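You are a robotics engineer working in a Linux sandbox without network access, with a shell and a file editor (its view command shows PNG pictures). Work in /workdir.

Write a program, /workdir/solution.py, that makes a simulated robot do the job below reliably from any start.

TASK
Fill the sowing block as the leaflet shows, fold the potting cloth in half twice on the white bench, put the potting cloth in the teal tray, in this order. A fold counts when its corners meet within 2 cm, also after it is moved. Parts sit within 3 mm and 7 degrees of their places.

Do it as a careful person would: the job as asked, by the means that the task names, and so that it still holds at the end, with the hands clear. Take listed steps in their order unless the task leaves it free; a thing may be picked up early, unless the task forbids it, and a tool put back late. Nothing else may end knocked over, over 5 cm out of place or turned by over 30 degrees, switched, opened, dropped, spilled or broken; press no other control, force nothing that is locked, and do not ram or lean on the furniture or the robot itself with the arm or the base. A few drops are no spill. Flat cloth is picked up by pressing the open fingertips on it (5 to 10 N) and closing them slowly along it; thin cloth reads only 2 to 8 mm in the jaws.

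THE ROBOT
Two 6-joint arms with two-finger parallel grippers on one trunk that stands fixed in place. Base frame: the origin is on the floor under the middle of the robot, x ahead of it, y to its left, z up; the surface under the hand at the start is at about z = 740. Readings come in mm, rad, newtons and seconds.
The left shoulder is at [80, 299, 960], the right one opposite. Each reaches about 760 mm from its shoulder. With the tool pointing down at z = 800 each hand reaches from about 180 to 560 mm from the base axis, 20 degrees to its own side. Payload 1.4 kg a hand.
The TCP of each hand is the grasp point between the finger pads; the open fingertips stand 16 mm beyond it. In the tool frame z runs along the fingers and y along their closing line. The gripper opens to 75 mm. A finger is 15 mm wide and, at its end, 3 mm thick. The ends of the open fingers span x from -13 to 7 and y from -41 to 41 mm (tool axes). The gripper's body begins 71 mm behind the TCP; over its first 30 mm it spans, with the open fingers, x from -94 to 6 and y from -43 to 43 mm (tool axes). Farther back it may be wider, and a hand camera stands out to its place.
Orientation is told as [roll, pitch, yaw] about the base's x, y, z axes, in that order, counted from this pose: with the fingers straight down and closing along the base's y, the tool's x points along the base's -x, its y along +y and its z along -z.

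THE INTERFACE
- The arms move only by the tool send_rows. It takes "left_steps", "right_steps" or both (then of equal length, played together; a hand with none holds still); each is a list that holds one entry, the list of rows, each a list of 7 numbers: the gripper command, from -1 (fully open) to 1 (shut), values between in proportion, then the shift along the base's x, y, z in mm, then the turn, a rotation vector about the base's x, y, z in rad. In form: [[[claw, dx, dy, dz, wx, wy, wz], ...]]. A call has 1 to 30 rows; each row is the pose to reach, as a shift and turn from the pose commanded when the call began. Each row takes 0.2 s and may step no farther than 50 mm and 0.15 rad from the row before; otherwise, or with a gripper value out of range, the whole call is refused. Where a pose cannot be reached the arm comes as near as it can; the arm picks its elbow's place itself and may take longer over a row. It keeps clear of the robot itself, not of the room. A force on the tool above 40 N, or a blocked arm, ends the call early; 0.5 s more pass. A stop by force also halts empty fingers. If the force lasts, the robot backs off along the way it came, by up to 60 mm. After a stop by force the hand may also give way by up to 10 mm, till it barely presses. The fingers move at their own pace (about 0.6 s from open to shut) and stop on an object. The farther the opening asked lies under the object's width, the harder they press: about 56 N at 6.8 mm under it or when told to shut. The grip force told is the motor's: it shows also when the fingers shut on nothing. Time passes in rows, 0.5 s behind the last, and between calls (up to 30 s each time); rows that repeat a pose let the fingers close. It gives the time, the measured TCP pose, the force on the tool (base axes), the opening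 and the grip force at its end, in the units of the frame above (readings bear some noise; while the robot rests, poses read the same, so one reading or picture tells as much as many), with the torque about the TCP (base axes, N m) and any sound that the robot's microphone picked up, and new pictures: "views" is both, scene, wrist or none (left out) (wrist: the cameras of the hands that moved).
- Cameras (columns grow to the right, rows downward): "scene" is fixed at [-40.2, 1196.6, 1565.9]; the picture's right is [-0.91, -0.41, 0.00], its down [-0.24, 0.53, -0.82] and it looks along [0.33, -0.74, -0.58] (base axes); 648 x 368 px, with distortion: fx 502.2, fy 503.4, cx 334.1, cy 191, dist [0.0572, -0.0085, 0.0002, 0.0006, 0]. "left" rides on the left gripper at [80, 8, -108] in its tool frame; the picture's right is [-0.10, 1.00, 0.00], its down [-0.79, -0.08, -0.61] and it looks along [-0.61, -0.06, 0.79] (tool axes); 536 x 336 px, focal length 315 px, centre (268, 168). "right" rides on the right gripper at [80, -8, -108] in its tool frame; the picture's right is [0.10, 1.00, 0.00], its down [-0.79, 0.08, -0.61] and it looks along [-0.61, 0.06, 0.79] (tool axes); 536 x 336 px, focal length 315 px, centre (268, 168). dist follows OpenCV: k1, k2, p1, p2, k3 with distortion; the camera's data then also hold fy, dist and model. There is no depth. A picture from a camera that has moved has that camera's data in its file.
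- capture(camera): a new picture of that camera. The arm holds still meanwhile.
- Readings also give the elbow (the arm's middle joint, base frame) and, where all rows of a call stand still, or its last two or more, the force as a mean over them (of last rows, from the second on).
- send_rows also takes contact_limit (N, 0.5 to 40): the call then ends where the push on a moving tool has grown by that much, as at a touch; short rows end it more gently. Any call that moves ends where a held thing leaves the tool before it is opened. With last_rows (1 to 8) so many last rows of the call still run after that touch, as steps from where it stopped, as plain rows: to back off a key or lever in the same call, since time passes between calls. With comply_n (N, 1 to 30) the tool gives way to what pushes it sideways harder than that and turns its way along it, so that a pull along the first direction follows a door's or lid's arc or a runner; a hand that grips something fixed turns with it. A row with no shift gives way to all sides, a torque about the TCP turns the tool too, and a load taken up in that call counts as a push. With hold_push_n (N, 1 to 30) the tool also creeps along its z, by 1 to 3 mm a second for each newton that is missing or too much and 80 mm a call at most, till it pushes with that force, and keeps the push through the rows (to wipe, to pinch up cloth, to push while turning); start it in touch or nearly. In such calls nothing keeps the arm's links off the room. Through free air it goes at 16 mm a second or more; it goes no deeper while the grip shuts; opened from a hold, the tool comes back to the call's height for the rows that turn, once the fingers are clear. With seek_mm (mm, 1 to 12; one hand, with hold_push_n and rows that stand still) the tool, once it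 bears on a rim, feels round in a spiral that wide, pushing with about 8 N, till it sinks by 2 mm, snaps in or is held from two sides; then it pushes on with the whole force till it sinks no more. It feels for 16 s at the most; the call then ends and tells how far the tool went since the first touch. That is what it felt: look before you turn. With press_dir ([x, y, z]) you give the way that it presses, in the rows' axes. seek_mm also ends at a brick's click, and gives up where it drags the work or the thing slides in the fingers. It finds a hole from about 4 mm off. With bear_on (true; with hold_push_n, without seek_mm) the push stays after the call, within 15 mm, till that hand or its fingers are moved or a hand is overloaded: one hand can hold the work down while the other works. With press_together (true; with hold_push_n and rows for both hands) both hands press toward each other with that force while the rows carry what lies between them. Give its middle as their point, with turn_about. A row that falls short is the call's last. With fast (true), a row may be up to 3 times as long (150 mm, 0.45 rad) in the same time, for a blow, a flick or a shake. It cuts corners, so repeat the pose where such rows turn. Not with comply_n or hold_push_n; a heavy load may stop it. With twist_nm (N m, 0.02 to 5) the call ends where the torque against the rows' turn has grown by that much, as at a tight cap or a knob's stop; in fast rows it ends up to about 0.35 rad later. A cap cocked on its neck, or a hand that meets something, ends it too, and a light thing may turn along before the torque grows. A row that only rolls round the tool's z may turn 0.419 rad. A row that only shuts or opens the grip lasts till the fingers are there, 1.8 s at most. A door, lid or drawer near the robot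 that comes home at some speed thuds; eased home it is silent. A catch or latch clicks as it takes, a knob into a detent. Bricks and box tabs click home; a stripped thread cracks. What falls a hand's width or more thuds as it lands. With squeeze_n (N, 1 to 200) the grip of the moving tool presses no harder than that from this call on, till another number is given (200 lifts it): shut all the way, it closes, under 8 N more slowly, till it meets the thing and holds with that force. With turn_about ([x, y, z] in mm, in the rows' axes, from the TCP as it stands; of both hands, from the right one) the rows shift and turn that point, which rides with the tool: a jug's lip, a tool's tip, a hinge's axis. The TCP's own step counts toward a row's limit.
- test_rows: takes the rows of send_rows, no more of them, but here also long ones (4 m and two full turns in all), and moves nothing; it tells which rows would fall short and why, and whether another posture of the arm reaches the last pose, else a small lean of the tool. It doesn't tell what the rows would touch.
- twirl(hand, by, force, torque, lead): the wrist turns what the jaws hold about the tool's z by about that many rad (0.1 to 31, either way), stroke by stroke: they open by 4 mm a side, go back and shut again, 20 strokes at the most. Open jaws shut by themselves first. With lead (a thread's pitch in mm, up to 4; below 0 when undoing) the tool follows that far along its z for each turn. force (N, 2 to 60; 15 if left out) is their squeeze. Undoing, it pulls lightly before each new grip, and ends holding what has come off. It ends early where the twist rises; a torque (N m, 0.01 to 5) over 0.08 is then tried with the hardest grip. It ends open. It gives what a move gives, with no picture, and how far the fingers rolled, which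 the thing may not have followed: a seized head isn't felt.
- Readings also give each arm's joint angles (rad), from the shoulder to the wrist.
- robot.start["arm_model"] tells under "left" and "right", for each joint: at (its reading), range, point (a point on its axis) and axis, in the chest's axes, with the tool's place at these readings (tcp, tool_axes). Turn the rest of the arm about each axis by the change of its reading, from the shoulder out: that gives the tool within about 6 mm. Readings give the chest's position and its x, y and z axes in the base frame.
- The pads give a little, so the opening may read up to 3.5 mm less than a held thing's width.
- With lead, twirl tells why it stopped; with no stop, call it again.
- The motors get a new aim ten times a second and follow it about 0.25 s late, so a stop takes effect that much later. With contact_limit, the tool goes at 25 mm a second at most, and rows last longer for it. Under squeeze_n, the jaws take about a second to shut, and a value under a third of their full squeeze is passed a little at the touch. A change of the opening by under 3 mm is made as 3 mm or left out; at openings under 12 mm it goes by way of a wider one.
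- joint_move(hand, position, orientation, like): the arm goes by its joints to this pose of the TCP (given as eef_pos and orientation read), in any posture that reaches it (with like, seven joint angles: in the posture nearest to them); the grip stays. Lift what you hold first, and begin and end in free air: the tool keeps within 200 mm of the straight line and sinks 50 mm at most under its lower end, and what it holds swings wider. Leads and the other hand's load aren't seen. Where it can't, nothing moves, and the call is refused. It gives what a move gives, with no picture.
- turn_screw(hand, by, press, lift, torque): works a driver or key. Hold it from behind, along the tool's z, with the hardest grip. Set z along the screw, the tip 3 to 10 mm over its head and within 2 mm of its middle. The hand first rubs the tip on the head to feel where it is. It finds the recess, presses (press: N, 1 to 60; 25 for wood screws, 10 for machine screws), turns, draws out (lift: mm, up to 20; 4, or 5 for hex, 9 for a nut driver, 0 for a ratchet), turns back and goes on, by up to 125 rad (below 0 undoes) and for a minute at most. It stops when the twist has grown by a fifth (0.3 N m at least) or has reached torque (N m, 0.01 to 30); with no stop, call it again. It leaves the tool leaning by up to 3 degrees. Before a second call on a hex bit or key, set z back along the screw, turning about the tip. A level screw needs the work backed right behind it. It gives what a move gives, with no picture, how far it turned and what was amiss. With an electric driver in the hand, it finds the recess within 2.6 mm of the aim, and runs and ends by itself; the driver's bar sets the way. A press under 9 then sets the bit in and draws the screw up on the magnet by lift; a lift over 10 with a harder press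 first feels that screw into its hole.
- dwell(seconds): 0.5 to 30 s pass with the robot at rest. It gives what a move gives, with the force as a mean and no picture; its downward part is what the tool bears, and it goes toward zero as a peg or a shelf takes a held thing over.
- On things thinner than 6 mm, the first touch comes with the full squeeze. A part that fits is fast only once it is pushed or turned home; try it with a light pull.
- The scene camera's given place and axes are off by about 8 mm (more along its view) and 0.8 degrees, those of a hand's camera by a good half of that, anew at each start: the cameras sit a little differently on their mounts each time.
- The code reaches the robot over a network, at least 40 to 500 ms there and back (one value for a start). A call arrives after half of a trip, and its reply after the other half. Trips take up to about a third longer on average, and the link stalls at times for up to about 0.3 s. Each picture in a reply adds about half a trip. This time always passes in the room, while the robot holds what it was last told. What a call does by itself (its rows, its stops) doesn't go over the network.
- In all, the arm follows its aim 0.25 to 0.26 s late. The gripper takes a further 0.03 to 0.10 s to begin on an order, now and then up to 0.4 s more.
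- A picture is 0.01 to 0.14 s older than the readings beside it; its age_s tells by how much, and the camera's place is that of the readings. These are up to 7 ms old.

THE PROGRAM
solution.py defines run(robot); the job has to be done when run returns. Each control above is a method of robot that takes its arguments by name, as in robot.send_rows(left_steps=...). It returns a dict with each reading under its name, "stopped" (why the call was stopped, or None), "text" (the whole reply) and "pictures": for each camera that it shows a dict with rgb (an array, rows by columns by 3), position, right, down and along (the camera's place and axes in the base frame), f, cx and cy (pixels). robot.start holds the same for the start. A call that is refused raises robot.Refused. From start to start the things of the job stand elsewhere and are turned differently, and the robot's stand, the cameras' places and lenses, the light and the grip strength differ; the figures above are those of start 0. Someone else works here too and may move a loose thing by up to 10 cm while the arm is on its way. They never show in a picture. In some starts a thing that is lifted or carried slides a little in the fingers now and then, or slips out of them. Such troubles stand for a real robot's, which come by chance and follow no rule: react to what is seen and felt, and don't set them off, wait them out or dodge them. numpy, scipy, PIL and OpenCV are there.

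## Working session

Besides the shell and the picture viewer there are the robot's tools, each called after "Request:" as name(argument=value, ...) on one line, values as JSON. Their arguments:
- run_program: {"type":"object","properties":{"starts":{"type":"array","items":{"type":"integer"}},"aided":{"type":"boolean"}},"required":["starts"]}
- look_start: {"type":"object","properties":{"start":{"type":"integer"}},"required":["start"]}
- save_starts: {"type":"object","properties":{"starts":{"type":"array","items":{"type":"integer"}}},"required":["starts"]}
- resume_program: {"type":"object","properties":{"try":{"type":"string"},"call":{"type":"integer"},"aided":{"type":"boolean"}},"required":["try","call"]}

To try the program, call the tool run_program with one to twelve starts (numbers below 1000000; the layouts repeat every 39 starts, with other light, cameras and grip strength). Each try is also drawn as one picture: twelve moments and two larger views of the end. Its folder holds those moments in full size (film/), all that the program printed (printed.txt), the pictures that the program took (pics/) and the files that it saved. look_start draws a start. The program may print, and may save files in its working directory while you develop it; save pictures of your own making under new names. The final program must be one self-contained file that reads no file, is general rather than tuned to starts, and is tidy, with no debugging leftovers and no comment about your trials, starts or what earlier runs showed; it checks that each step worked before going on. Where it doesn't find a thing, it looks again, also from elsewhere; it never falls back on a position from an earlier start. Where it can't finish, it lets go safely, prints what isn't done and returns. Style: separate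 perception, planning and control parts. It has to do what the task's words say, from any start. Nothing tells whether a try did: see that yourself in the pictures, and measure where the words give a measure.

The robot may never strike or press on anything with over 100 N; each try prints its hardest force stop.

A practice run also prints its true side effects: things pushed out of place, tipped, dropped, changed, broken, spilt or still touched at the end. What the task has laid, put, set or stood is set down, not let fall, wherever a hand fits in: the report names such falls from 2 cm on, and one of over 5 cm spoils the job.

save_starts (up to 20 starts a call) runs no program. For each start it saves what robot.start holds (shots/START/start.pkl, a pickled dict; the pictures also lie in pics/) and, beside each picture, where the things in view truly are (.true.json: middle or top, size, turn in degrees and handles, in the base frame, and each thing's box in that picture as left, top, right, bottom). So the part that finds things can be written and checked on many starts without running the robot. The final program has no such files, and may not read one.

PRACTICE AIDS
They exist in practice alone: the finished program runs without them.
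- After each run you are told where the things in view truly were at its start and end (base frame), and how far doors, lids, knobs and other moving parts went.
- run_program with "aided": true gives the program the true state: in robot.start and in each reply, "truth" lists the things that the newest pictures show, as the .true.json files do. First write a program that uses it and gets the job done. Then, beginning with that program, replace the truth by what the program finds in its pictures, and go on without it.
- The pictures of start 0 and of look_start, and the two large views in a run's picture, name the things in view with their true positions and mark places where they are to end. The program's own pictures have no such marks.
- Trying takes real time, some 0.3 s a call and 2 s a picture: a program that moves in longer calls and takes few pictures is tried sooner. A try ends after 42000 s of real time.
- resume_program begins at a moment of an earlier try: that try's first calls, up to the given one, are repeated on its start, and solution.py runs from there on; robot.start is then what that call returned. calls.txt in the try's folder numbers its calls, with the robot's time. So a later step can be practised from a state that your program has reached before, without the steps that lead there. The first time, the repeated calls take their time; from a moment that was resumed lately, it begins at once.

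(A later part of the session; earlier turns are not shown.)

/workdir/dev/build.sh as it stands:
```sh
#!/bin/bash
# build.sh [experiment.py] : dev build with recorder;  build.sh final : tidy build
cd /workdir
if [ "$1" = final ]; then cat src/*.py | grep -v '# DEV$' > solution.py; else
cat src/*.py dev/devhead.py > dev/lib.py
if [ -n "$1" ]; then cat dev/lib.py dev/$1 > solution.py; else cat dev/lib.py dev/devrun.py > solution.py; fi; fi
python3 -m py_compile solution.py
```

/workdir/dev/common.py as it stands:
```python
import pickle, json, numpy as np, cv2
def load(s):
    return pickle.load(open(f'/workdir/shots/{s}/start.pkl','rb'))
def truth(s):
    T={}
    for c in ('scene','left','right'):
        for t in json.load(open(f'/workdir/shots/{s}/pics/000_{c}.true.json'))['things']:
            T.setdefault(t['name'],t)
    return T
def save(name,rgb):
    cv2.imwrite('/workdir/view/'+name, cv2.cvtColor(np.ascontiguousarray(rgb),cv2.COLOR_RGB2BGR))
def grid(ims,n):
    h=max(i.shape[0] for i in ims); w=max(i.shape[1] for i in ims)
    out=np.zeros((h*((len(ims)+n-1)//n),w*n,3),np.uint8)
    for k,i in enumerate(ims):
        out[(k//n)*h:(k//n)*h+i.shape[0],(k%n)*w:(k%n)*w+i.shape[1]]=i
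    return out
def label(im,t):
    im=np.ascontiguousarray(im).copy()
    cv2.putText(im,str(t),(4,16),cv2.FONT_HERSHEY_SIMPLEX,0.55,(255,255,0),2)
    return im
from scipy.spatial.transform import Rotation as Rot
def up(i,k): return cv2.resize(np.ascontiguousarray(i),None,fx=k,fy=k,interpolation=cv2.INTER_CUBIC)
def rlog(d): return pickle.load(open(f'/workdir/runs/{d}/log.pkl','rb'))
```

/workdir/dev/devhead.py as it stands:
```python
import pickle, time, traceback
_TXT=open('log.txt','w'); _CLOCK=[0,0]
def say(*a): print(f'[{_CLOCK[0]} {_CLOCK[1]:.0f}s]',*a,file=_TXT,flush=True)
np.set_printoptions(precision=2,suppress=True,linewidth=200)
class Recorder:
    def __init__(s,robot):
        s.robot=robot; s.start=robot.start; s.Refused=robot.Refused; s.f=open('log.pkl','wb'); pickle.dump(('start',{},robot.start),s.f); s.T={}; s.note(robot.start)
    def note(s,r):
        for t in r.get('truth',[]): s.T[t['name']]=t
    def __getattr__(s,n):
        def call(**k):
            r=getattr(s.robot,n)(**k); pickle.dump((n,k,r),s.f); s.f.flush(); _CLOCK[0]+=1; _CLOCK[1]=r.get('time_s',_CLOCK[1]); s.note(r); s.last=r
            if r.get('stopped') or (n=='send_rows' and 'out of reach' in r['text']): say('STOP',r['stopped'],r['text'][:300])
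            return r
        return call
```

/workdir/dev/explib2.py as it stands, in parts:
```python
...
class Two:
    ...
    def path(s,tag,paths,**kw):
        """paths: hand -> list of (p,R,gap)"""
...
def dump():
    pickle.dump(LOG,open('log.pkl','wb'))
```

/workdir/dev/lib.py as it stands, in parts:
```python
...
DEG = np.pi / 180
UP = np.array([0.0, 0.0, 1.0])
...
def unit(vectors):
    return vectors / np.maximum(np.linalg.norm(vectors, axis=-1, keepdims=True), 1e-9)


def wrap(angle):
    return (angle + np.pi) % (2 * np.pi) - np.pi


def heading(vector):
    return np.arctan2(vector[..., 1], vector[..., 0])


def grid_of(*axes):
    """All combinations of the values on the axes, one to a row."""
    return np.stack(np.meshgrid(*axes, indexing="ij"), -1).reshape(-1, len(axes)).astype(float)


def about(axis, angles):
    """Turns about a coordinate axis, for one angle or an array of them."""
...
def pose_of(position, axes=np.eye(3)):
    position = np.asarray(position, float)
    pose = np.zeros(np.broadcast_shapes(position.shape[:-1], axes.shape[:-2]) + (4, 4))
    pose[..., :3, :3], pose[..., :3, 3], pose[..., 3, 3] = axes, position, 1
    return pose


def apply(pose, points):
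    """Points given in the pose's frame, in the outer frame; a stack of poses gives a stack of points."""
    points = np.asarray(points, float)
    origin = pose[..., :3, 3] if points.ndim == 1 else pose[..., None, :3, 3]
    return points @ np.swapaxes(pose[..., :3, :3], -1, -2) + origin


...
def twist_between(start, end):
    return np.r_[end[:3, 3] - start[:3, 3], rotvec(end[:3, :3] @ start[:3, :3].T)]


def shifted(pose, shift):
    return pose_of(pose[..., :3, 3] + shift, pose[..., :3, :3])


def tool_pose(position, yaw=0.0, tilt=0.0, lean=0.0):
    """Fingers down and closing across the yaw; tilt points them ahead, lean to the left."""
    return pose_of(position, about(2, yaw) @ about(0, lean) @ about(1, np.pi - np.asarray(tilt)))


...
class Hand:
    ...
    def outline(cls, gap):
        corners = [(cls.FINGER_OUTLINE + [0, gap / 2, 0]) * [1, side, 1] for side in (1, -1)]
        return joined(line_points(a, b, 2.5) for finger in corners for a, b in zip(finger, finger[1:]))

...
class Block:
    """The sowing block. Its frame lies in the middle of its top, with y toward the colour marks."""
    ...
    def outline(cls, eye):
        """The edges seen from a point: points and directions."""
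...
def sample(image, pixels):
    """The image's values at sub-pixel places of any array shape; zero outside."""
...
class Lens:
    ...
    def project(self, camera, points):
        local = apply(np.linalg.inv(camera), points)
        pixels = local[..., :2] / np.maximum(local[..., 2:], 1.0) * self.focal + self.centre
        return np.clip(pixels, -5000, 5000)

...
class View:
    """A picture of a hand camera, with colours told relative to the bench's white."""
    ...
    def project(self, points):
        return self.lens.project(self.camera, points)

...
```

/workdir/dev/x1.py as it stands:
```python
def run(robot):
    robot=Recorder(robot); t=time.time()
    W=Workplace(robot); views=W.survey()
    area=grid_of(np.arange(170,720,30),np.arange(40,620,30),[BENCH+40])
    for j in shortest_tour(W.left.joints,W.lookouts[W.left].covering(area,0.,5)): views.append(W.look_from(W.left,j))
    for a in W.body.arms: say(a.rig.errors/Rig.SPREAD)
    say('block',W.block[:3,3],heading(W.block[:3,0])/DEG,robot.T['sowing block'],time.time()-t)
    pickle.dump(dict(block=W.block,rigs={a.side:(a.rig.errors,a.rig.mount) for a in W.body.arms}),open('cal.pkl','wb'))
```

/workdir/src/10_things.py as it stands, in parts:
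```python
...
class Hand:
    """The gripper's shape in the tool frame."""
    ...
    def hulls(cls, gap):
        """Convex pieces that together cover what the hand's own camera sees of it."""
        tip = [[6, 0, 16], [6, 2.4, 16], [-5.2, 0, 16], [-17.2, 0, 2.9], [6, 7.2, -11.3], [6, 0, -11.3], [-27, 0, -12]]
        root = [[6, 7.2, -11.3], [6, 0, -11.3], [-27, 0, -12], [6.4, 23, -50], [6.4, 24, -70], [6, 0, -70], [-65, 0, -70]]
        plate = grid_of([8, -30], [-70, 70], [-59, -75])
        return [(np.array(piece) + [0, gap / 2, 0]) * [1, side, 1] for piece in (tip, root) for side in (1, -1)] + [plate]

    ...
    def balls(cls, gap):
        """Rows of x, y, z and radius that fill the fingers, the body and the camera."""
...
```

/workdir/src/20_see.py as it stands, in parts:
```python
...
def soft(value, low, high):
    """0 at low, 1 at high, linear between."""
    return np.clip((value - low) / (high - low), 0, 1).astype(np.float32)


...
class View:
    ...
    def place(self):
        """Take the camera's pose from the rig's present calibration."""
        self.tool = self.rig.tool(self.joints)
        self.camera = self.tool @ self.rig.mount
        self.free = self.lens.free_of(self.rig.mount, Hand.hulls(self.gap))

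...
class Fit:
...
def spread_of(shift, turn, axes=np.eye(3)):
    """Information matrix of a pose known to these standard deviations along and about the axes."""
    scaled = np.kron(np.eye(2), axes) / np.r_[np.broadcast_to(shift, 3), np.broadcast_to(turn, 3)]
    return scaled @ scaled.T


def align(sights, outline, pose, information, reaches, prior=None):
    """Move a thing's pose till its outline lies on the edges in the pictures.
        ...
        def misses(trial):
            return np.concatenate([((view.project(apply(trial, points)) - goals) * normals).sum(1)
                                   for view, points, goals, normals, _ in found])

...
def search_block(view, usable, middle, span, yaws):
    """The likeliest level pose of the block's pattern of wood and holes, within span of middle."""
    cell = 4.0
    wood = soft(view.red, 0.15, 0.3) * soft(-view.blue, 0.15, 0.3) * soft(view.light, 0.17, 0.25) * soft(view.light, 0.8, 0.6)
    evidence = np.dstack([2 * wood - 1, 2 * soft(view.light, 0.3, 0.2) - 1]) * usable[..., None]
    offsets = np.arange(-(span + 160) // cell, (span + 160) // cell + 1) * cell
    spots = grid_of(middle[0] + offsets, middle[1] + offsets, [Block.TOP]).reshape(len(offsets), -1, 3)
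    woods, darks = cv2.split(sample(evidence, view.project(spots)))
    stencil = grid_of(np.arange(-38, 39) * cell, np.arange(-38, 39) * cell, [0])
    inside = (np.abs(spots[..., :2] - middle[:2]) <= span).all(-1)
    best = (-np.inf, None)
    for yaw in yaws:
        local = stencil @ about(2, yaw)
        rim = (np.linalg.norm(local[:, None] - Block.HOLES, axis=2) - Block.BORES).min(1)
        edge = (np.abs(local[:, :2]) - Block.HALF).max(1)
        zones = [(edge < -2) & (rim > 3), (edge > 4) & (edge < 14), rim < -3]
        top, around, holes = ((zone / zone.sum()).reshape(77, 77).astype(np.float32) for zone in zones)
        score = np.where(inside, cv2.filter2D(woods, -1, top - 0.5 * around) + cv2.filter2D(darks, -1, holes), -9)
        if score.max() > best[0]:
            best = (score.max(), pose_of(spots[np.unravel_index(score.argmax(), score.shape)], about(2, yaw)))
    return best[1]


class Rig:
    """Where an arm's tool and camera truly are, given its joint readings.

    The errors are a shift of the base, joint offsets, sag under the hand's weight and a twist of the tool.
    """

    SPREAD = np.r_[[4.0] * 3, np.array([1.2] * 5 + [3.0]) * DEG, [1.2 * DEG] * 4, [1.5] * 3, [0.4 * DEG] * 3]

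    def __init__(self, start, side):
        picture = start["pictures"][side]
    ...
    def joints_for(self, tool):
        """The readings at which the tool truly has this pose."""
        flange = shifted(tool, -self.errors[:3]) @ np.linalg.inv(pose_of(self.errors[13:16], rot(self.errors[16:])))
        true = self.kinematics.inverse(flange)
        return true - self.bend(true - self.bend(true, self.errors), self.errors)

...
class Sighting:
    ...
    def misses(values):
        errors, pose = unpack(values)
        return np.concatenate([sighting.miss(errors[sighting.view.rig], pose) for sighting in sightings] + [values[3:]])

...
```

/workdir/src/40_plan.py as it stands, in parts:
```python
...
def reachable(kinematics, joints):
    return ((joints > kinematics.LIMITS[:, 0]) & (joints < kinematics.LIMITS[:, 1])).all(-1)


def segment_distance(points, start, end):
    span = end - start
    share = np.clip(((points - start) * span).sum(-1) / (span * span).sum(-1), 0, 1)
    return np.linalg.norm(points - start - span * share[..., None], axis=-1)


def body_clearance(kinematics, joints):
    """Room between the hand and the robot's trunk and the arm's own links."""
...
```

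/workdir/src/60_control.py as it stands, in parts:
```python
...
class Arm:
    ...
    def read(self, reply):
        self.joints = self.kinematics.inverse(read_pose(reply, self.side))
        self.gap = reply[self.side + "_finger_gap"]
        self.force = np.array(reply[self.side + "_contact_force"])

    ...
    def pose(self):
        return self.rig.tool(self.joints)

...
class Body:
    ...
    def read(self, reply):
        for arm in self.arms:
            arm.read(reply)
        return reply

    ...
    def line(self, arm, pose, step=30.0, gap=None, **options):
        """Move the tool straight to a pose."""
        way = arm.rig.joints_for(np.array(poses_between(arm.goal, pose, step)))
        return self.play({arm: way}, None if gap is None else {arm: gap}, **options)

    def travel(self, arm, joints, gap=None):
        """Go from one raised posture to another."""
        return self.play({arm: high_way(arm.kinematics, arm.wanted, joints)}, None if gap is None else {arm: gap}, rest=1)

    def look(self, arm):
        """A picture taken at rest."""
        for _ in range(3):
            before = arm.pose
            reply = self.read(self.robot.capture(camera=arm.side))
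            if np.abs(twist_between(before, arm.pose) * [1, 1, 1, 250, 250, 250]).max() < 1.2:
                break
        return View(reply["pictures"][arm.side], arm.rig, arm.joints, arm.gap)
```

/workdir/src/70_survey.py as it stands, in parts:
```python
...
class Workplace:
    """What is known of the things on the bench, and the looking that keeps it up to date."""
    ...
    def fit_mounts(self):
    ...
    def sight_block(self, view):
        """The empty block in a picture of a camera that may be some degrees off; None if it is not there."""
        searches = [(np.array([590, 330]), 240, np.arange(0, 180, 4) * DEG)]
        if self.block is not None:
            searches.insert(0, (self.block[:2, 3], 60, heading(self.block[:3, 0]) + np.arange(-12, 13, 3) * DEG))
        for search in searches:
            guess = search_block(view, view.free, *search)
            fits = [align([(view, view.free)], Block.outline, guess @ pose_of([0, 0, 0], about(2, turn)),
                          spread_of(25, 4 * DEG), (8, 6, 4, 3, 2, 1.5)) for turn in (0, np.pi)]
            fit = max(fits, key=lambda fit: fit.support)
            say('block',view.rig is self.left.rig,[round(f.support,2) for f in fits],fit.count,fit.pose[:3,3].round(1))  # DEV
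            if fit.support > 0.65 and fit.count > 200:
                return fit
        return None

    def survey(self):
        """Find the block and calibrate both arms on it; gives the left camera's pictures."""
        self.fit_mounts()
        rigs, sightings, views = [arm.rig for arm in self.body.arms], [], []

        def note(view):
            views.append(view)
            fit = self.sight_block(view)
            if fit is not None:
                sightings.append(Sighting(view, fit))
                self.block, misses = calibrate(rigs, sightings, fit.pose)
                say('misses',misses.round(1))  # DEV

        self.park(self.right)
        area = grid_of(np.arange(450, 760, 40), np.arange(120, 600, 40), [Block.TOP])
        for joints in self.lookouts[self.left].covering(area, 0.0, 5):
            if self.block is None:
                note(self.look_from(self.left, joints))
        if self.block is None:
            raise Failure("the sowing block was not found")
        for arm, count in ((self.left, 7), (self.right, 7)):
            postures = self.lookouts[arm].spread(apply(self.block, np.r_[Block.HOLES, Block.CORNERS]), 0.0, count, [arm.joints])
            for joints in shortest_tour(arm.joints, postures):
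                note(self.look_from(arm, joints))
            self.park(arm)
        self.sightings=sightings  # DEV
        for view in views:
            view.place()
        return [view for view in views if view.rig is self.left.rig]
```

Request:
run_program(starts=[0], aided=true)

```text
start 0: the program crashed; ended at 7 s after 3 calls; force stops 0; side effects: none; picture: runs/014_start0/film.png
truly, at the start (base frame, mm): sowing block middle [530.0, 283.0, 754.0], turned -99.0 degrees; red seed tube middle [191.0, 462.0, 769.0], turned -167.0 degrees; yellow seed tube middle [397.0, 317.0, 769.0], turned -154.0 degrees; blue seed tube middle [355.0, 449.0, 769.0], turned -170.0 degrees; green seed tube middle [283.0, 448.0, 769.0], turned 57.0 degrees; purple seed tube middle [215.0, 168.0, 769.0], turned -139.0 degrees; soil tamper middle [362.0, 390.0, 775.0], turned -76.0 degrees; dust blower middle [307.0, 318.0, 782.0], turned -17.0 degrees; leaf brush middle [243.0, 263.0, 781.0], turned 118.0 degrees; dropper bottle middle [183.0, 348.0, 780.0], turned -24.0 degrees; seedling dibber middle [330.0, 560.0, 784.0], turned -169.0 degrees; potting cloth middle [420.0, -24.0, 741.0], its own corners [[226.0, 123.0, 742.0], [262.0, -198.0, 741.0], [603.0, -166.0, 741.0], [563.0, 148.0, 756.0]], 100% lying open; white bench top [498.0, 0.0, 740.0], turned -90.0 degrees
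truly, at the end (base frame, mm): sowing block middle [530.0, 283.0, 754.0], turned -99.0 degrees; red seed tube middle [191.0, 462.0, 769.0], turned -167.0 degrees; yellow seed tube middle [397.0, 317.0, 769.0], turned -154.0 degrees; blue seed tube middle [355.0, 449.0, 769.0], turned -170.0 degrees; green seed tube middle [283.0, 448.0, 769.0], turned 57.0 degrees; purple seed tube middle [215.0, 168.0, 769.0], turned -139.0 degrees; soil tamper middle [362.0, 390.0, 775.0], turned -76.0 degrees; dust blower middle [307.0, 318.0, 782.0], turned -17.0 degrees; leaf brush middle [243.0, 263.0, 781.0], turned 118.0 degrees; dropper bottle middle [183.0, 348.0, 780.0], turned -24.0 degrees; seedling dibber middle [330.0, 560.0, 784.0], turned -169.0 degrees; potting cloth middle [420.0, -24.0, 741.0], its own corners [[226.0, 123.0, 742.0], [262.0, -198.0, 741.0], [603.0, -166.0, 741.0], [563.0, 148.0, 756.0]], 100% lying open; white bench top [498.0, 0.0, 740.0], turned -90.0 degrees; teal tray top [461.0, -373.0, 744.0], turned -58.0 degrees; sowing leaflet middle [726.0, 281.0, 873.0], turned -92.0 degrees; teal tray middle [461.0, -373.0, 752.0], turned -58.0 degrees
Traceback (most recent call last):
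  File "solution.py", line 806, in run
    W=Workplace(robot); views=W.survey()
                              ~~~~~~~~^^
  File "solution.py", line 777, in survey
    note(self.look_from(self.left, joints))
         ~~~~~~~~~~~~~~^^^^^^^^^^^^^^^^^^^
  File "solution.py", line 734, in look_from
    return self.body.look(arm)
           ~~~~~~~~~~~~~~^^^^^
  File "solution.py", line 708, in look
    reply = self.read(self.robot.capture(camera=arm.side))
  File "solution.py", line 660, in read
    arm.read(reply)
    ~~~~~~~~^^^^^^^
  File "solution.py", line 625, in read
    self.joints = self.kinematics.inverse(read_pose(reply, self.side))
                                          ~~~~~~~~~^^^^^^^^^^^^^^^^^^
  File "solution.py", line 469, in read_pose
    axes = Rotation.from_euler("xyz", reply[side + "_orientation"]).as_matrix() @ about(1, np.pi)
                                      ~~~~~^^^^^^^^^^^^^^^^^^^^^^^
KeyError: 'left_orientation'
```

```bash
cd /workdir; cat runs/014*/log.txt
```

```text
(no output)
```

```bash
cd /workdir/dev; cat >> common.py <<'EOF'
def calls(d):
    f=open(f'/workdir/runs/{d}/log.pkl','rb'); out=[]
    while True:
        try: out.append(pickle.load(f))
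        except Exception: return out
EOF
python3 -c "
from common import *
L=calls('014_start0')
for n,k,r in L[1:]:
    print(n,list(r.keys()),r['text'][:700])
print({k:v for k,v in L[-1][2]['pictures']['left'].items() if k!='rgb'})
"; wc -l ../src/*
```

```text
send_rows ['stopped', 'text', 'time_s', 'left_eef_pos', 'left_orientation', 'left_contact_force', 'left_moment', 'left_finger_gap', 'left_gripper_force', 'left_joint angles', 'left_elbow', 'right_eef_pos', 'right_orientation', 'right_contact_force', 'right_moment', 'right_finger_gap', 'right_gripper_force', 'right_joint angles', 'right_elbow', "right joints allow a turn about the tool's z of", 'chest position', 'chest axes', 'truth', 'pictures'] time_s: 4.7
left_eef_pos: [265.6, 290.8, 1024.1]
left_orientation: [-0.005, 0.004, 0.002]
left_contact_force: [0.0, 0.7, 0.0]
left_moment: [-0.01, -0.03, 0.01]
left_finger_gap: 75.0
left_gripper_force: 0.1
left_joint angles: [0.031, -0.07, 0.0, 1.717, 1.497, 1.564, 0.033]
left_elbow: [62.0, 300.0, 1223.0]
right_eef_pos: [269.5, -520.7, 980.4]
right_orientation: [0.0, -0.099, -0.499]
right_contact_force: [0.6, 0.4, 0.6]
right_moment: [-0.04, 0.0, -0.01]
right_finger_gap: 75.0
right_gripper_force: 0.1
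right_joint angles: [-0.785, 0.195, 0.0, 1.597, 1.255, 1.543, -0.284]
right_elbow: [109.9, -350.0, 1219.0]
right joints allow a turn about the tool's z of: [2.443, -1.745]
chest position: [0.1, -
send_rows ['stopped', 'text', 'time_s', 'left_eef_pos', 'left_orientation', 'left_contact_force', 'left_moment', 'left_finger_gap', 'left_gripper_force', 'left_joint angles', 'left_elbow', 'right_eef_pos', 'right_orientation', 'right_contact_force', 'right_moment', 'right_finger_gap', 'right_gripper_force', 'right_joint angles', 'right_elbow', "left joints allow a turn about the tool's z of", 'chest position', 'chest axes', 'truth', 'pictures'] time_s: 6.9
left_eef_pos: [432.5, 369.0, 939.9]
left_orientation: [0.002, -0.194, 0.002]
left_contact_force: [-0.8, -0.5, 1.1]
left_moment: [-0.01, 0.07, 0.0]
left_finger_gap: 0.0
left_gripper_force: 37.7
left_joint angles: [-0.176, 0.407, 0.0, 1.477, 1.068, 1.539, -0.171]
left_elbow: [182.0, 322.1, 1202.9]
right_eef_pos: [269.6, -520.6, 980.4]
right_orientation: [0.0, -0.099, -0.499]
right_contact_force: [1.1, -2.0, 0.6]
right_moment: [-0.03, 0.02, -0.01]
right_finger_gap: 75.0
right_gripper_force: 0.0
right_joint angles: [-0.785, 0.195, 0.0, 1.597, 1.255, 1.543, -0.284]
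right_elbow: [109.9, -350.0, 1219.0]
left joints allow a turn about the tool's z of: [1.92, -2.269]
chest position: [0.1,
capture ['stopped', 'text', 'taken', 'truth', 'pictures'] taken
{'position': array([ 333. ,  376.1, 1031.1]), 'right': array([0.0938, 0.9954, 0.0203]), 'down': array([ 0.6548, -0.077 ,  0.7518]), 'along': array([ 0.75  , -0.0572, -0.659 ]), 'f': 315.3, 'cx': 268.0, 'cy': 168.0, 'age_s': 0.035}
  151 ../src/00_head.py
   94 ../src/10_things.py
  260 ../src/20_see.py
  100 ../src/40_plan.py
  106 ../src/60_control.py
   77 ../src/70_survey.py
  788 total
```

```bash
cd /workdir/dev; python3 - <<'EOF'
p='../src/60_control.py'; s=open(p).read()
s=s.replace('''            before = arm.pose
            reply = self.read(self.robot.capture(camera=arm.side))
            if np.abs(twist_between(before, arm.pose) * [1, 1, 1, 250, 250, 250]).max() < 1.2:
                break
        return View(reply["pictures"][arm.side], arm.rig, arm.joints, arm.gap)''','''            before = arm.pose
            self.read(self.robot.dwell(seconds=0.5))
            if np.abs(twist_between(before, arm.pose) * [1, 1, 1, 150, 150, 150]).max() < 1.0:
                break
        return View(self.robot.capture(camera=arm.side)["pictures"][arm.side], arm.rig, arm.joints, arm.gap)''')
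open(p,'w').write(s)
EOF
./build.sh x1.py
```

```text
(no output)
```

Request:
run_program(starts=[0], aided=true)

```text
start 0: the program ran to its end; ended at 100 s after 63 calls; force stops 0; side effects: none; picture: runs/015_start0/film.png
truly, at the start (base frame, mm): sowing block middle [530.0, 283.0, 754.0], turned -99.0 degrees; red seed tube middle [191.0, 462.0, 769.0], turned -167.0 degrees; yellow seed tube middle [397.0, 317.0, 769.0], turned -154.0 degrees; blue seed tube middle [355.0, 449.0, 769.0], turned -170.0 degrees; green seed tube middle [283.0, 448.0, 769.0], turned 57.0 degrees; purple seed tube middle [215.0, 168.0, 769.0], turned -139.0 degrees; soil tamper middle [362.0, 390.0, 775.0], turned -76.0 degrees; dust blower middle [307.0, 318.0, 782.0], turned -17.0 degrees; leaf brush middle [243.0, 263.0, 781.0], turned 118.0 degrees; dropper bottle middle [183.0, 348.0, 780.0], turned -24.0 degrees; seedling dibber middle [330.0, 560.0, 784.0], turned -169.0 degrees; potting cloth middle [420.0, -24.0, 741.0], its own corners [[226.0, 123.0, 742.0], [262.0, -198.0, 741.0], [603.0, -166.0, 741.0], [563.0, 148.0, 756.0]], 100% lying open; white bench top [498.0, 0.0, 740.0], turned -90.0 degrees
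truly, at the end (base frame, mm): sowing block middle [530.0, 283.0, 754.0], turned -99.0 degrees; red seed tube middle [191.0, 462.0, 769.0], turned -167.0 degrees; yellow seed tube middle [397.0, 317.0, 769.0], turned -154.0 degrees; blue seed tube middle [355.0, 449.0, 769.0], turned -170.0 degrees; green seed tube middle [283.0, 448.0, 769.0], turned 57.0 degrees; purple seed tube middle [215.0, 168.0, 769.0], turned -139.0 degrees; soil tamper middle [362.0, 390.0, 775.0], turned -76.0 degrees; dust blower middle [307.0, 318.0, 782.0], turned -17.0 degrees; leaf brush middle [243.0, 263.0, 781.0], turned 118.0 degrees; dropper bottle middle [183.0, 348.0, 780.0], turned -24.0 degrees; seedling dibber middle [330.0, 560.0, 784.0], turned -169.0 degrees; potting cloth middle [420.0, -24.0, 741.0], its own corners [[226.0, 123.0, 742.0], [262.0, -198.0, 741.0], [603.0, -166.0, 741.0], [563.0, 148.0, 756.0]], 100% lying open; white bench top [498.0, 0.0, 740.0], turned -90.0 degrees; teal tray top [461.0, -373.0, 744.0], turned -58.0 degrees; teal tray middle [461.0, -373.0, 752.0], turned -58.0 degrees; sowing leaflet middle [726.0, 281.0, 873.0], turned -92.0 degrees
```

```bash
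cd /workdir; cat runs/015*/log.txt
```

```text
[4 8s] block True [np.float64(0.48), np.float64(0.91)] 558 [527.9 280.9 766.4]
[4 8s] misses [0.1]
[7 12s] block True [np.float64(0.88), np.float64(0.48)] 619 [526.  275.1 762.7]
[7 12s] misses [0.8 0.9]
[10 18s] block True [np.float64(0.85), np.float64(0.29)] 529 [525.3 286.  767.2]
[10 18s] misses [0.9 1.2 0.8]
[13 22s] block True [np.float64(0.85), np.float64(0.42)] 597 [527.3 281.9 768.6]
[13 22s] misses [1.2 1.3 0.8 1.3]
[16 27s] block True [np.float64(0.89), np.float64(0.49)] 589 [527.6 282.5 767.9]
[16 27s] misses [1.5 1.  0.7 1.4 1. ]
[19 32s] block True [np.float64(0.93), np.float64(0.43)] 590 [525.5 282.4 767.6]
[19 32s] misses [1.4 1.  0.9 1.2 1.2 1.4]
[22 36s] block True [np.float64(0.3), np.float64(0.28)] 613 [516.1 284.1 768.7]
[22 36s] block True [np.float64(0.09), np.float64(0.07)] 173 [386.2 143.  777.8]
[25 40s] block True [np.float64(0.94), np.float64(0.42)] 579 [526.2 281.8 768. ]
[25 40s] misses [2.  1.  1.  1.5 1.3 1.4 1.5]
[29 51s] block False [np.float64(0.95), np.float64(0.44)] 530 [530.8 276.7 759.2]
[29 51s] misses [2.  1.  0.9 1.5 1.3 1.5 1.5 0.2]
[32 55s] block False [np.float64(0.85), np.float64(0.41)] 619 [530.6 289.4 771.1]
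[32 55s] misses [2.  1.  1.  1.5 1.3 1.4 1.5 0.9 0.8]
[35 58s] block False [np.float64(0.84), np.float64(0.46)] 619 [529.  290.8 769.1]
[35 58s] misses [2.  1.  1.  1.5 1.3 1.4 1.5 0.8 0.9 0.7]
[38 63s] block False [np.float64(0.59), np.float64(0.36)] 587 [522.9 235.5 765.5]
[38 63s] block False [np.float64(0.27), np.float64(0.31)] 220 [827.1 406.7 757.7]
[41 66s] block False [np.float64(0.87), np.float64(0.48)] 619 [530.7 285.8 765.5]
[41 66s] misses [2.  1.  1.  1.5 1.3 1.4 1.5 1.2 1.2 1.5 2.2]
[44 70s] block False [np.float64(0.89), np.float64(0.51)] 609 [527.3 289.6 767.5]
[44 70s] misses [2.  1.  1.  1.5 1.3 1.4 1.5 1.3 1.1 1.5 2.3 0.6]
[47 74s] block False [np.float64(0.87), np.float64(0.46)] 619 [530.3 285.8 765.1]
[47 74s] misses [2.  1.  1.  1.5 1.3 1.4 1.5 1.5 1.7 1.8 2.  1.  2.9]
[63 100s] [ 0.16  0.12 -0.3   0.47 -0.38 -0.18  0.75 -0.31 -1.05  0.3  -0.05  0.74  0.16  0.77  0.07 -1.09 -0.52 -0.72 -0.14]
[63 100s] [-0.16 -0.12 -0.17  0.03 -0.22 -0.03 -0.81 -1.3  -0.34  0.15  0.29  0.1   0.22  0.77 -0.05 -0.53  0.08  0.7  -0.03]
[63 100s] block [528.23 288.1  768.  ] -97.92780420557604 {'name': 'sowing block', 'centre': [530.0, 283.0, 754.0], 'size': [256.0, 116.0, 28.0], 'yaw': -99.0, 'tilt': 0, 'foot_top_z': [740.0, 768.0]} 61.39015340805054
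```

```bash
cd /workdir/dev; cat > off.py <<'EOF'
"""offline helpers: from off import *"""
import os,sys,glob,subprocess
_c=os.getcwd(); os.makedirs('/tmp/off',exist_ok=True); os.chdir('/tmp/off')
exec(''.join(open(f).read() for f in sorted(glob.glob('/workdir/src/*.py')))+open('/workdir/dev/devhead.py').read())
os.chdir(_c)
from common import load,truth,save,grid,label,up,calls
say=print
def rundir(n,s=None): return sorted(os.path.basename(d) for d in glob.glob(f'/workdir/runs/{int(n):03d}_start{"*" if s is None else s}'))
class Fake:
    def __init__(s,start): s.start=start
def replay(run):
    """-> workplace, views (each with .rgb,.n,.side,.truth)"""
    L=calls(run); W=Workplace(Fake(L[0][2])); W.fit_mounts(); T={}
    p=f'/workdir/runs/{run}/cal.pkl'
    if os.path.exists(p):
        c=pickle.load(open(p,'rb')); W.block=c['block']
        for a in W.body.arms: a.rig.errors,a.rig.mount=c['rigs'][a.side]
    V=[]
    for i,(n,k,r) in enumerate(L):
        if 'left_eef_pos' in r: W.body.read(r)
        for t in r.get('truth',[]): T[t['name']]=t
        if n=='capture' and k['camera']!='scene':
            a=getattr(W,k['camera']); v=View(r['pictures'][a.side],a.rig,a.joints,a.gap); v.rgb=r['pictures'][a.side]['rgb']; v.n=i; v.side=a.side; v.truth=dict(T); V.append(v)
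    W.T=T
    return W,V
def draw(v,pts=(),col=(0,255,255),k=1,im=None,mask=False):
    if im is None:
        im=v.rgb.copy()
        if mask: im[v.free<.5]=(im[v.free<.5]*[1.,.5,1.]+[40,0,40]).clip(0,255)
        im=up(im,k)
    if len(pts):
        for u in (v.project(np.array(pts))+.5)*k:
            if 0<=u[0]<im.shape[1] and 0<=u[1]<im.shape[0]: im[int(u[1]),int(u[0])]=col
    return im
def flip(im): return np.ascontiguousarray(im[::-1,::-1])
def blockpts(v,B): return apply(B,Block.outline(apply(np.linalg.inv(B),v.camera[:3,3]))[0])
EOF
cat > t6.py <<'EOF'
from off import *
W,V=replay('015_start0')
ims=[label(flip(draw(v,blockpts(v,W.block),mask=True)),v.n) for v in V if v.n in (22,38,41,10) or v.n>50]
save('a.png',grid(ims,3))
EOF
python3 t6.py
```

```text
(no output)
```

View /workdir/view/a.png

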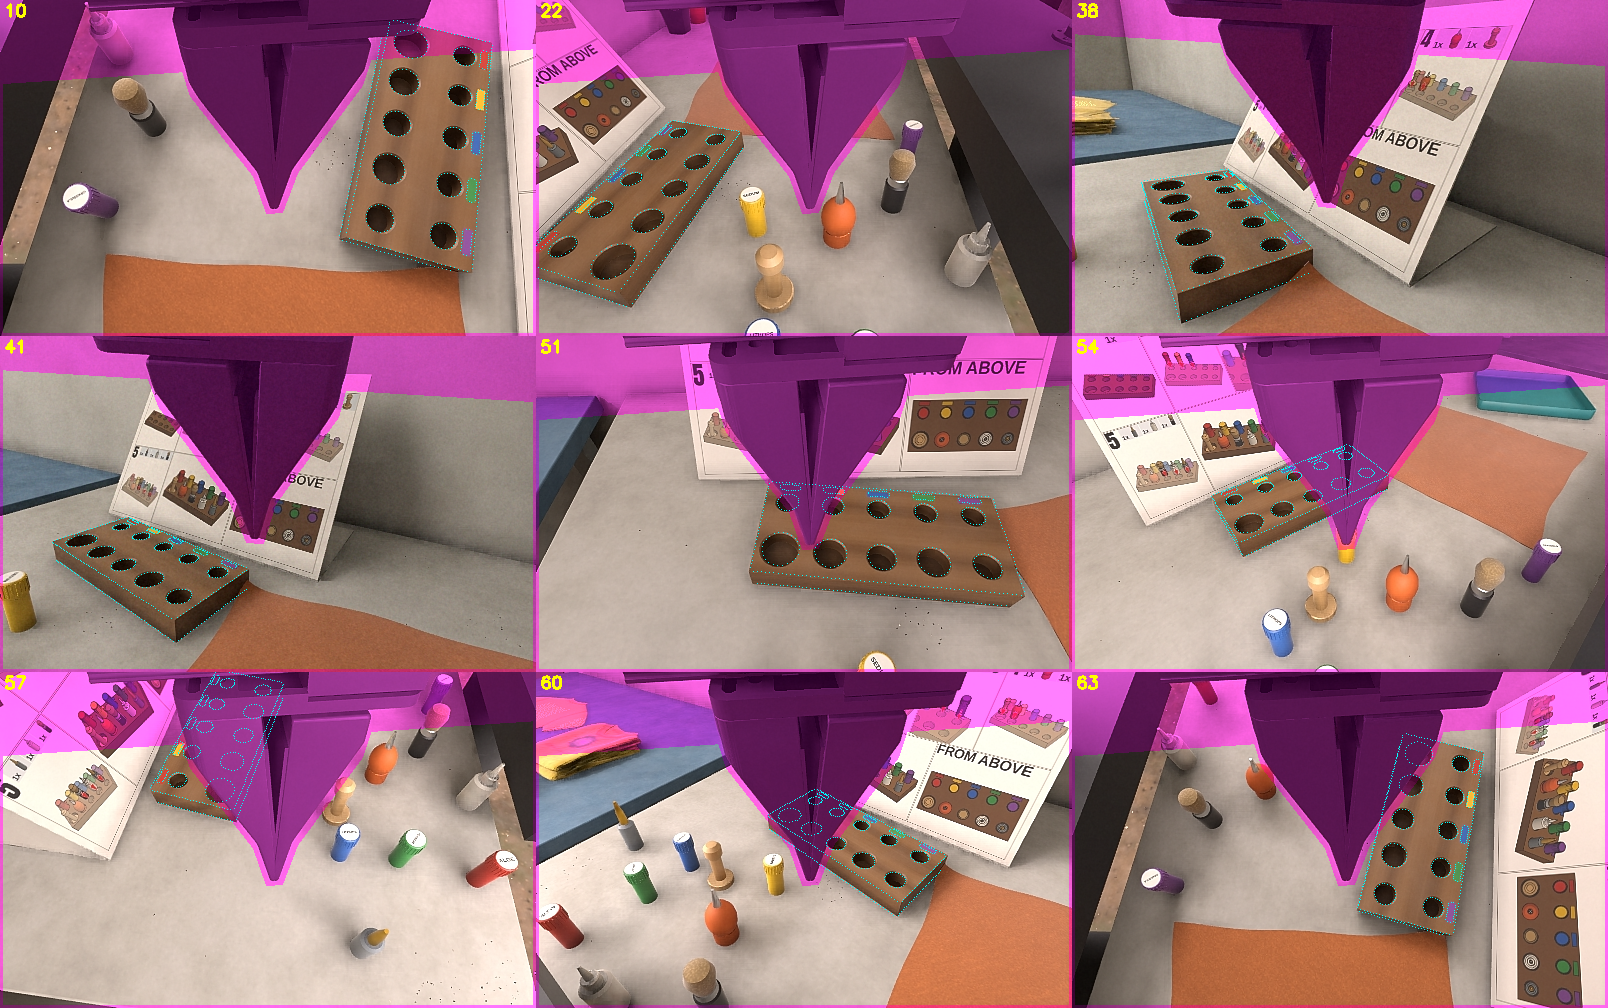

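```bash
cd /workdir/dev; python3 - <<'EOF'
p='../src/20_see.py'; s=open(p).read()
s=s.replace('''        zones = [(edge < -2) & (rim > 3), (edge > 4) & (edge < 14), rim < -3]
''','''        zones = [(edge < -2) & (rim > 2), (edge > 4) & (edge < 14) & (stencil @ toward < 0), rim < -2]
''').replace('''cv2.filter2D(woods, -1, top - 0.5 * around) + cv2.filter2D(darks, -1, holes), -9)''','''cv2.filter2D(woods, -1, top - 0.5 * around) + cv2.filter2D(darks, -1, holes - top), -9)''').replace('''    best = (-np.inf, None)
    for yaw in yaws:''','''    toward = -view.camera[:3, 2]
    best = (-np.inf, None)
    for yaw in yaws:''').replace("soft(view.light, 0.17, 0.25) * soft(view.light, 0.8, 0.6)","soft(view.light, 0.12, 0.2) * soft(view.light, 0.8, 0.6)").replace("2 * soft(view.light, 0.3, 0.2) - 1]","soft(view.light / around_light, 0.85, 0.55) * 2]").replace("    evidence = np.dstack(","    around_light = cv2.morphologyEx(view.light, cv2.MORPH_CLOSE, np.ones((41, 41), np.uint8))\n    evidence = np.dstack(")
s=s.replace('''class Rig:
''','''def find_block(view, usable, middle, span, yaws, flips=(0.0,)):
    """The best edge fit of the block around the search's result, which may be a hole's pitch off."""
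    guess = search_block(view, usable, middle, span, yaws)
    fits = [align([(view, usable)], Block.outline, guess @ pose_of([slide, 0, 0], about(2, flip)),
                  spread_of(25, 4 * DEG), (9, 6, 4, 3, 2, 1.5)) for slide in (0, -51, 51) for flip in flips]
    return max(fits, key=lambda fit: fit.support * min(fit.count, 200))


class Rig:
''')
open(p,'w').write(s)
p='../src/10_things.py'; s=open(p).read()
s=s.replace("[-59, -75])","[-63, -75])"); open(p,'w').write(s)
p='../src/70_survey.py'; s=open(p).read()
a=s.index('        searches = ['); b=s.index('    def survey')
s=s[:a]+'''        def fits():
            if self.block is not None:
                yield align([(view, view.free)], Block.outline, self.block, spread_of(25, 4 * DEG), (9, 6, 4, 3, 2, 1.5))
                yield find_block(view, view.free, self.block[:2, 3], 60, heading(self.block[:3, 0]) + np.arange(-12, 13, 3) * DEG)
            yield find_block(view, view.free, np.array([590, 330]), 240, np.arange(0, 180, 4) * DEG, (0, np.pi))

        return next((fit for fit in fits() if fit.support > 0.72 and fit.count > 200), None)

'''+s[b:]
s=s.replace("say('misses',misses.round(1))","say('block',round(fit.support,2),fit.count,'misses',misses.round(1))")
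open(p,'w').write(s)
EOF
cat > t6.py <<'EOF'
from off import *
W,V=replay('015_start0')
for v in V:
    v.rig.errors*=0; v.place()
    f=find_block(v,v.free,np.array([590,330]),240,np.arange(0,180,4)*DEG,(0,np.pi)); print(v.n,round(f.support,2),f.count,f.pose[:3,3],round(heading(f.pose[:3,0])/DEG),end=' | ')
n=0;ok=0
for s in range(39):
    W=Workplace(Fake(load(s))); W.fit_mounts(); v=W.first_views[0]; f=find_block(v,v.free,np.array([590,330]),240,np.arange(0,180,4)*DEG,(0,np.pi)); b=truth(s)['sowing block']
    print(s,round(f.support,2),f.count,(f.pose[:2,3]-b['centre'][:2]).round(),round(wrap(heading(f.pose[:3,0])-b['yaw']*DEG)/DEG),end=' | ')
EOF
time python3 t6.py
cat > x2.py <<'EOF'
def run(robot):
    robot=Recorder(robot); W=Workplace(robot); views=W.survey(); A=W.left
    pickle.dump(dict(block=W.block,rigs={a.side:(a.rig.errors,a.rig.mount) for a in W.body.arms}),open('cal.pkl','wb'))
    b=robot.T['sowing block']; G=W.block@np.linalg.inv(pose_of([*b['centre'][:2],768],about(2,b['yaw']*DEG)))
    P={n:apply(G,t['centre']) for n,t in robot.T.items() if 'tube' in n or n.split()[-1] in('tamper','blower','brush','bottle','dibber')}
    for n,p in P.items():
        tb=grid_of(np.arange(-150,151,10)*DEG,np.arange(10,50,5)*DEG,[150,175,200],[18,22])
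        R=tool_pose(np.zeros((len(tb),3)),tb[:,0],tb[:,1]); C=R@A.rig.mount
        ray=np.einsum('nij,nj->ni',C[:,:3,:3],np.c_[0*tb[:,0],-np.sin(tb[:,3]*DEG),np.cos(tb[:,3]*DEG)])
        T=shifted(R,p-ray*tb[:,2:3]-C[:,:3,3]); q=A.rig.joints_for(T); bl=Hand.balls(75); Z=apply(T,bl[:,:3])
        low=(Z[...,2]-bl[:,3]).min(1); cam=(T@A.rig.mount)[:,:3,3]
        occ=np.min([segment_distance(o,cam,p+unit(p-cam)*120) for m,o in P.items() if m!=n],0)
        ok=reachable(A.kinematics,q)&(low>836)&(body_clearance(A.kinematics,q)>15)&(Z[...,0].max(1)<600)
        k=np.argmax(ok*1000+np.minimum(occ,50)*2-tb[:,2]*.5+ray[:,2]*150); say(n,ok[k],tb[k],ray[k],occ[k])
        if ok[k]: W.body.travel(A,A.rig.joints_for(shifted(T[k],[0,0,40])),75); W.body.line(A,T[k]); W.body.look(A); say('VIEW',n); W.body.line(A,shifted(T[k],[0,0,40]))
EOF
./build.sh x2.py
```

```text
4 0.91 558 [527.87 280.93 766.42] -102 | 7 0.88 619 [531.54 273.28 765.44] -101 | 10 0.85 570 [538.28 272.49 771.11] -101 | 13 0.85 597 [543.84 274.59 765.44] -102 | 16 0.89 589 [535.69 276.   770.65] -101 | 19 0.92 590 [522.57 270.66 761.09] -102 | 22 0.88 602 [526.01 271.15 767.51] -102 | 25 0.94 579 [528.52 283.66 766.34] -102 | 29 0.95 530 [530.83 276.79 759.13] -99 | 32 0.85 619 [535.12 278.19 766.32] -99 | 35 0.84 619 [536.76 277.84 766.21] -99 | 38 0.88 619 [539.62 281.52 764.73] -100 | 41 0.88 619 [541.92 277.58 767.97] -100 | 44 0.89 609 [541.86 276.19 769.36] -99 | 47 0.86 619 [540.62 274.26 761.43] -100 | 51 0.91 490 [526.84 278.98 766.86] -102 | 54 0.89 331 [526.75 272.1  766.37] -102 | 57 0.31 219 [462.57 355.98 763.99] -6 | 60 0.92 351 [534.2  266.36 765.19] -102 | 63 0.86 481 [541.65 274.49 770.19] -101 | 0 0.91 537 [  1. -16.] -3 | 1 0.94 439 [-3. -5.] 1 | 2 0.45 207 [78. 98.] -94 | 3 0.46 475 [21. -6.]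 0 | 4 0.03 133 [-223. -251.] 45 | 5 0.47 224 [ -7. 104.] -89 | 6 0.88 512 [ 7. -6.] -3 | 7 0.32 263 [-62.  58.] -119 | 8 0.85 277 [18.  1.] -2 | 9 0.88 547 [-10. -25.] -6 | 10 0.26 261 [-54.  40.] -94 | 11 0.45 190 [ 78. -13.] -92 | 12 0.64 140 [67. 16.] 92 | 13 0.87 284 [ 6. 26.] 0 | 14 0.91 447 [ 3. -7.] -2 | 15 0.91 471 [-2. -9.] 0 | 16 0.94 470 [1. 4.] 2 | 17 0.26 318 [-71.  36.] 90 | 18 0.9 438 [5. 3.] 0 | 19 0.25 205 [-81.  48.] -71 | 20 0.93 471 [-11.  -4.] 0 | 21 0.94 520 [-9. -9.] -1 | 22 0.93 510 [-2. 18.] 7 | 23 0.94 497 [  7. -32.] -4 | 24 0.93 399 [ 3. -6.] -3 | 25 0.92 433 [  5. -13.] -2 | 26 0.42 292 [66. 31.] -82 | 27 0.86 419 [18.  3.] 3 | 28 0.53 171 [72. 49.] -86 | 29 0.16 286 [-139.   26.] -101 | 30 0.94 530 [9. 2.] 0 | 31 0.23 371 [-111.   57.] -110 | 32 0.53 158 [82. 35.] -93 | 33 0.95 518 [-12. -12.] -2 | 34 0.92 426 [2. 9.] 3 | 35 0.22 189 [-189.  -82.] -97 | 36 0.95 475 [-10.  -0.] -3 | 37 0.2 215 [-80. 107.] -91 | 38 0.99 214 [-13. -42.] -5 | 
real	0m41.474s
user	0m41.017s
sys	0m0.746s
```

Request:
run_program(starts=[0], aided=true)

```text
start 0: the program ran to its end; ended at 131 s after 93 calls; force stops 0; side effects: none; picture: runs/016_start0/film.png
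truly, at the start (base frame, mm): sowing block middle [530.0, 283.0, 754.0], turned -99.0 degrees; red seed tube middle [191.0, 462.0, 769.0], turned -167.0 degrees; yellow seed tube middle [397.0, 317.0, 769.0], turned -154.0 degrees; blue seed tube middle [355.0, 449.0, 769.0], turned -170.0 degrees; green seed tube middle [283.0, 448.0, 769.0], turned 57.0 degrees; purple seed tube middle [215.0, 168.0, 769.0], turned -139.0 degrees; soil tamper middle [362.0, 390.0, 775.0], turned -76.0 degrees; dust blower middle [307.0, 318.0, 782.0], turned -17.0 degrees; leaf brush middle [243.0, 263.0, 781.0], turned 118.0 degrees; dropper bottle middle [183.0, 348.0, 780.0], turned -24.0 degrees; seedling dibber middle [330.0, 560.0, 784.0], turned -169.0 degrees; potting cloth middle [420.0, -24.0, 741.0], its own corners [[226.0, 123.0, 742.0], [262.0, -198.0, 741.0], [603.0, -166.0, 741.0], [563.0, 148.0, 756.0]], 100% lying open; white bench top [498.0, 0.0, 740.0], turned -90.0 degrees
truly, at the end (base frame, mm): sowing block middle [530.0, 283.0, 754.0], turned -99.0 degrees; red seed tube middle [191.0, 462.0, 769.0], turned -167.0 degrees; yellow seed tube middle [397.0, 317.0, 769.0], turned -154.0 degrees; blue seed tube middle [355.0, 449.0, 769.0], turned -170.0 degrees; green seed tube middle [283.0, 448.0, 769.0], turned 57.0 degrees; purple seed tube middle [215.0, 168.0, 769.0], turned -139.0 degrees; soil tamper middle [362.0, 390.0, 775.0], turned -76.0 degrees; dust blower middle [307.0, 318.0, 782.0], turned -17.0 degrees; leaf brush middle [243.0, 263.0, 781.0], turned 118.0 degrees; dropper bottle middle [183.0, 348.0, 780.0], turned -24.0 degrees; seedling dibber middle [330.0, 560.0, 784.0], turned -169.0 degrees; potting cloth middle [420.0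, -24.0, 741.0], its own corners [[226.0, 123.0, 742.0], [262.0, -198.0, 741.0], [603.0, -166.0, 741.0], [563.0, 148.0, 756.0]], 100% lying open; white bench top [498.0, 0.0, 740.0], turned -90.0 degrees; teal tray top [461.0, -373.0, 744.0], turned -58.0 degrees; teal tray middle [461.0, -373.0, 752.0], turned -58.0 degrees
```

```bash
cd /workdir/dev; grep -v misses ../runs/016*/log.txt | cut -c1-150; cat > t7.py <<'EOF'
from off import *
import re
W,V=replay('016_start0'); names={int(m[0]):m[1] for m in re.findall(r'\[(\d+) \d+s\] VIEW (.*)',open('../runs/016_start0/log.txt').read())}
b=W.T['sowing block']; G=W.block@np.linalg.inv(pose_of([*b['centre'][:2],768],about(2,b['yaw']*DEG)))
ims=[]
for v in V:
    if v.n in names:
        p=apply(G,W.T[names[v.n]]['centre']); p[2]=740; d=unit((p-v.camera[:3,3])*[1,1,0]); r=np.cross(d,UP)
        A,Z=np.meshgrid(np.arange(-25,25,1/6),np.arange(95,-15,-1/6)); im=sample(v.rgb,v.project(p+A[...,None]*r+Z[...,None]*UP))
        for z in range(0,91,10): im[(95-z)*6,::5]=(0,255,255); cv2.putText(im,str(z),(0,(95-z)*6),0,.4,(0,0,255))
        for x in range(-20,21,10): im[::5,(x+25)*6]=(0,255,255)
        e=v.camera[:3,3]-p; ims.append(label(im,f'{np.hypot(*e[:2]):.0f} {e[2]:.0f}'))
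save('a.png',grid(ims,5))
EOF
python3 t7.py
```

```text
[48 81s] red seed tube True [ -0.35   0.61 200.    22.  ] [ 0.72 -0.29 -0.63] 61.285895399306206
[50 85s] STOP None time_s: 85.1
left_eef_pos: [158.6, 468.0, 879.9]
left_orientation: [0.033, -0.607, -0.426]
left_contact_force: [-0.3, -0.6, 0.2]
left_moment: [0.0, 0.05, 0.0]
left_finger_gap: 75.0
left_gripper_force: 0.1
left_joint angles: [-1.346, -0.192, 0.0, 2.428, 1.005, 0.969, -1.792]
left_elbow: [53.0, 269.9,
[52 86s] VIEW red seed tube
[53 87s] yellow seed tube True [ -1.4    0.61 200.    22.  ] [ 0.11 -0.77 -0.63] 50.707218280409904
[57 92s] VIEW yellow seed tube
[58 93s] blue seed tube True [ -0.7    0.61 200.    22.  ] [ 0.58 -0.52 -0.63] 50.84872102169684
[62 97s] VIEW blue seed tube
[63 98s] green seed tube True [ -0.87   0.61 200.    22.  ] [ 0.48 -0.61 -0.63] 63.914733792081684
[67 102s] VIEW green seed tube
[68 103s] purple seed tube True [ -1.92   0.61 200.    22.  ] [-0.29 -0.72 -0.63] 53.89666479173169
[72 108s] VIEW purple seed tube
[73 109s] soil tamper True [ -0.52   0.79 200.    22.  ] [ 0.74 -0.46 -0.49] 51.13759465265966
[77 114s] VIEW soil tamper
[78 115s] dust blower True [ -1.05   0.79 200.    22.  ] [ 0.42 -0.77 -0.49] 79.97743294661996
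[82 119s] VIEW dust blower
[83 120s] leaf brush True [ -1.4    0.61 200.    18.  ] [ 0.11 -0.81 -0.58] 57.743684636333526
[87 124s] VIEW leaf brush
[88 125s] dropper bottle False [ -2.62   0.79 150.    18.  ] [-0.8  -0.43 -0.42] 80.0256889120023
[88 125s] seedling dibber True [ -0.52   0.79 200.    22.  ] [ 0.74 -0.46 -0.49] 84.22762212921317
[92 130s] VIEW seedling dibber
```

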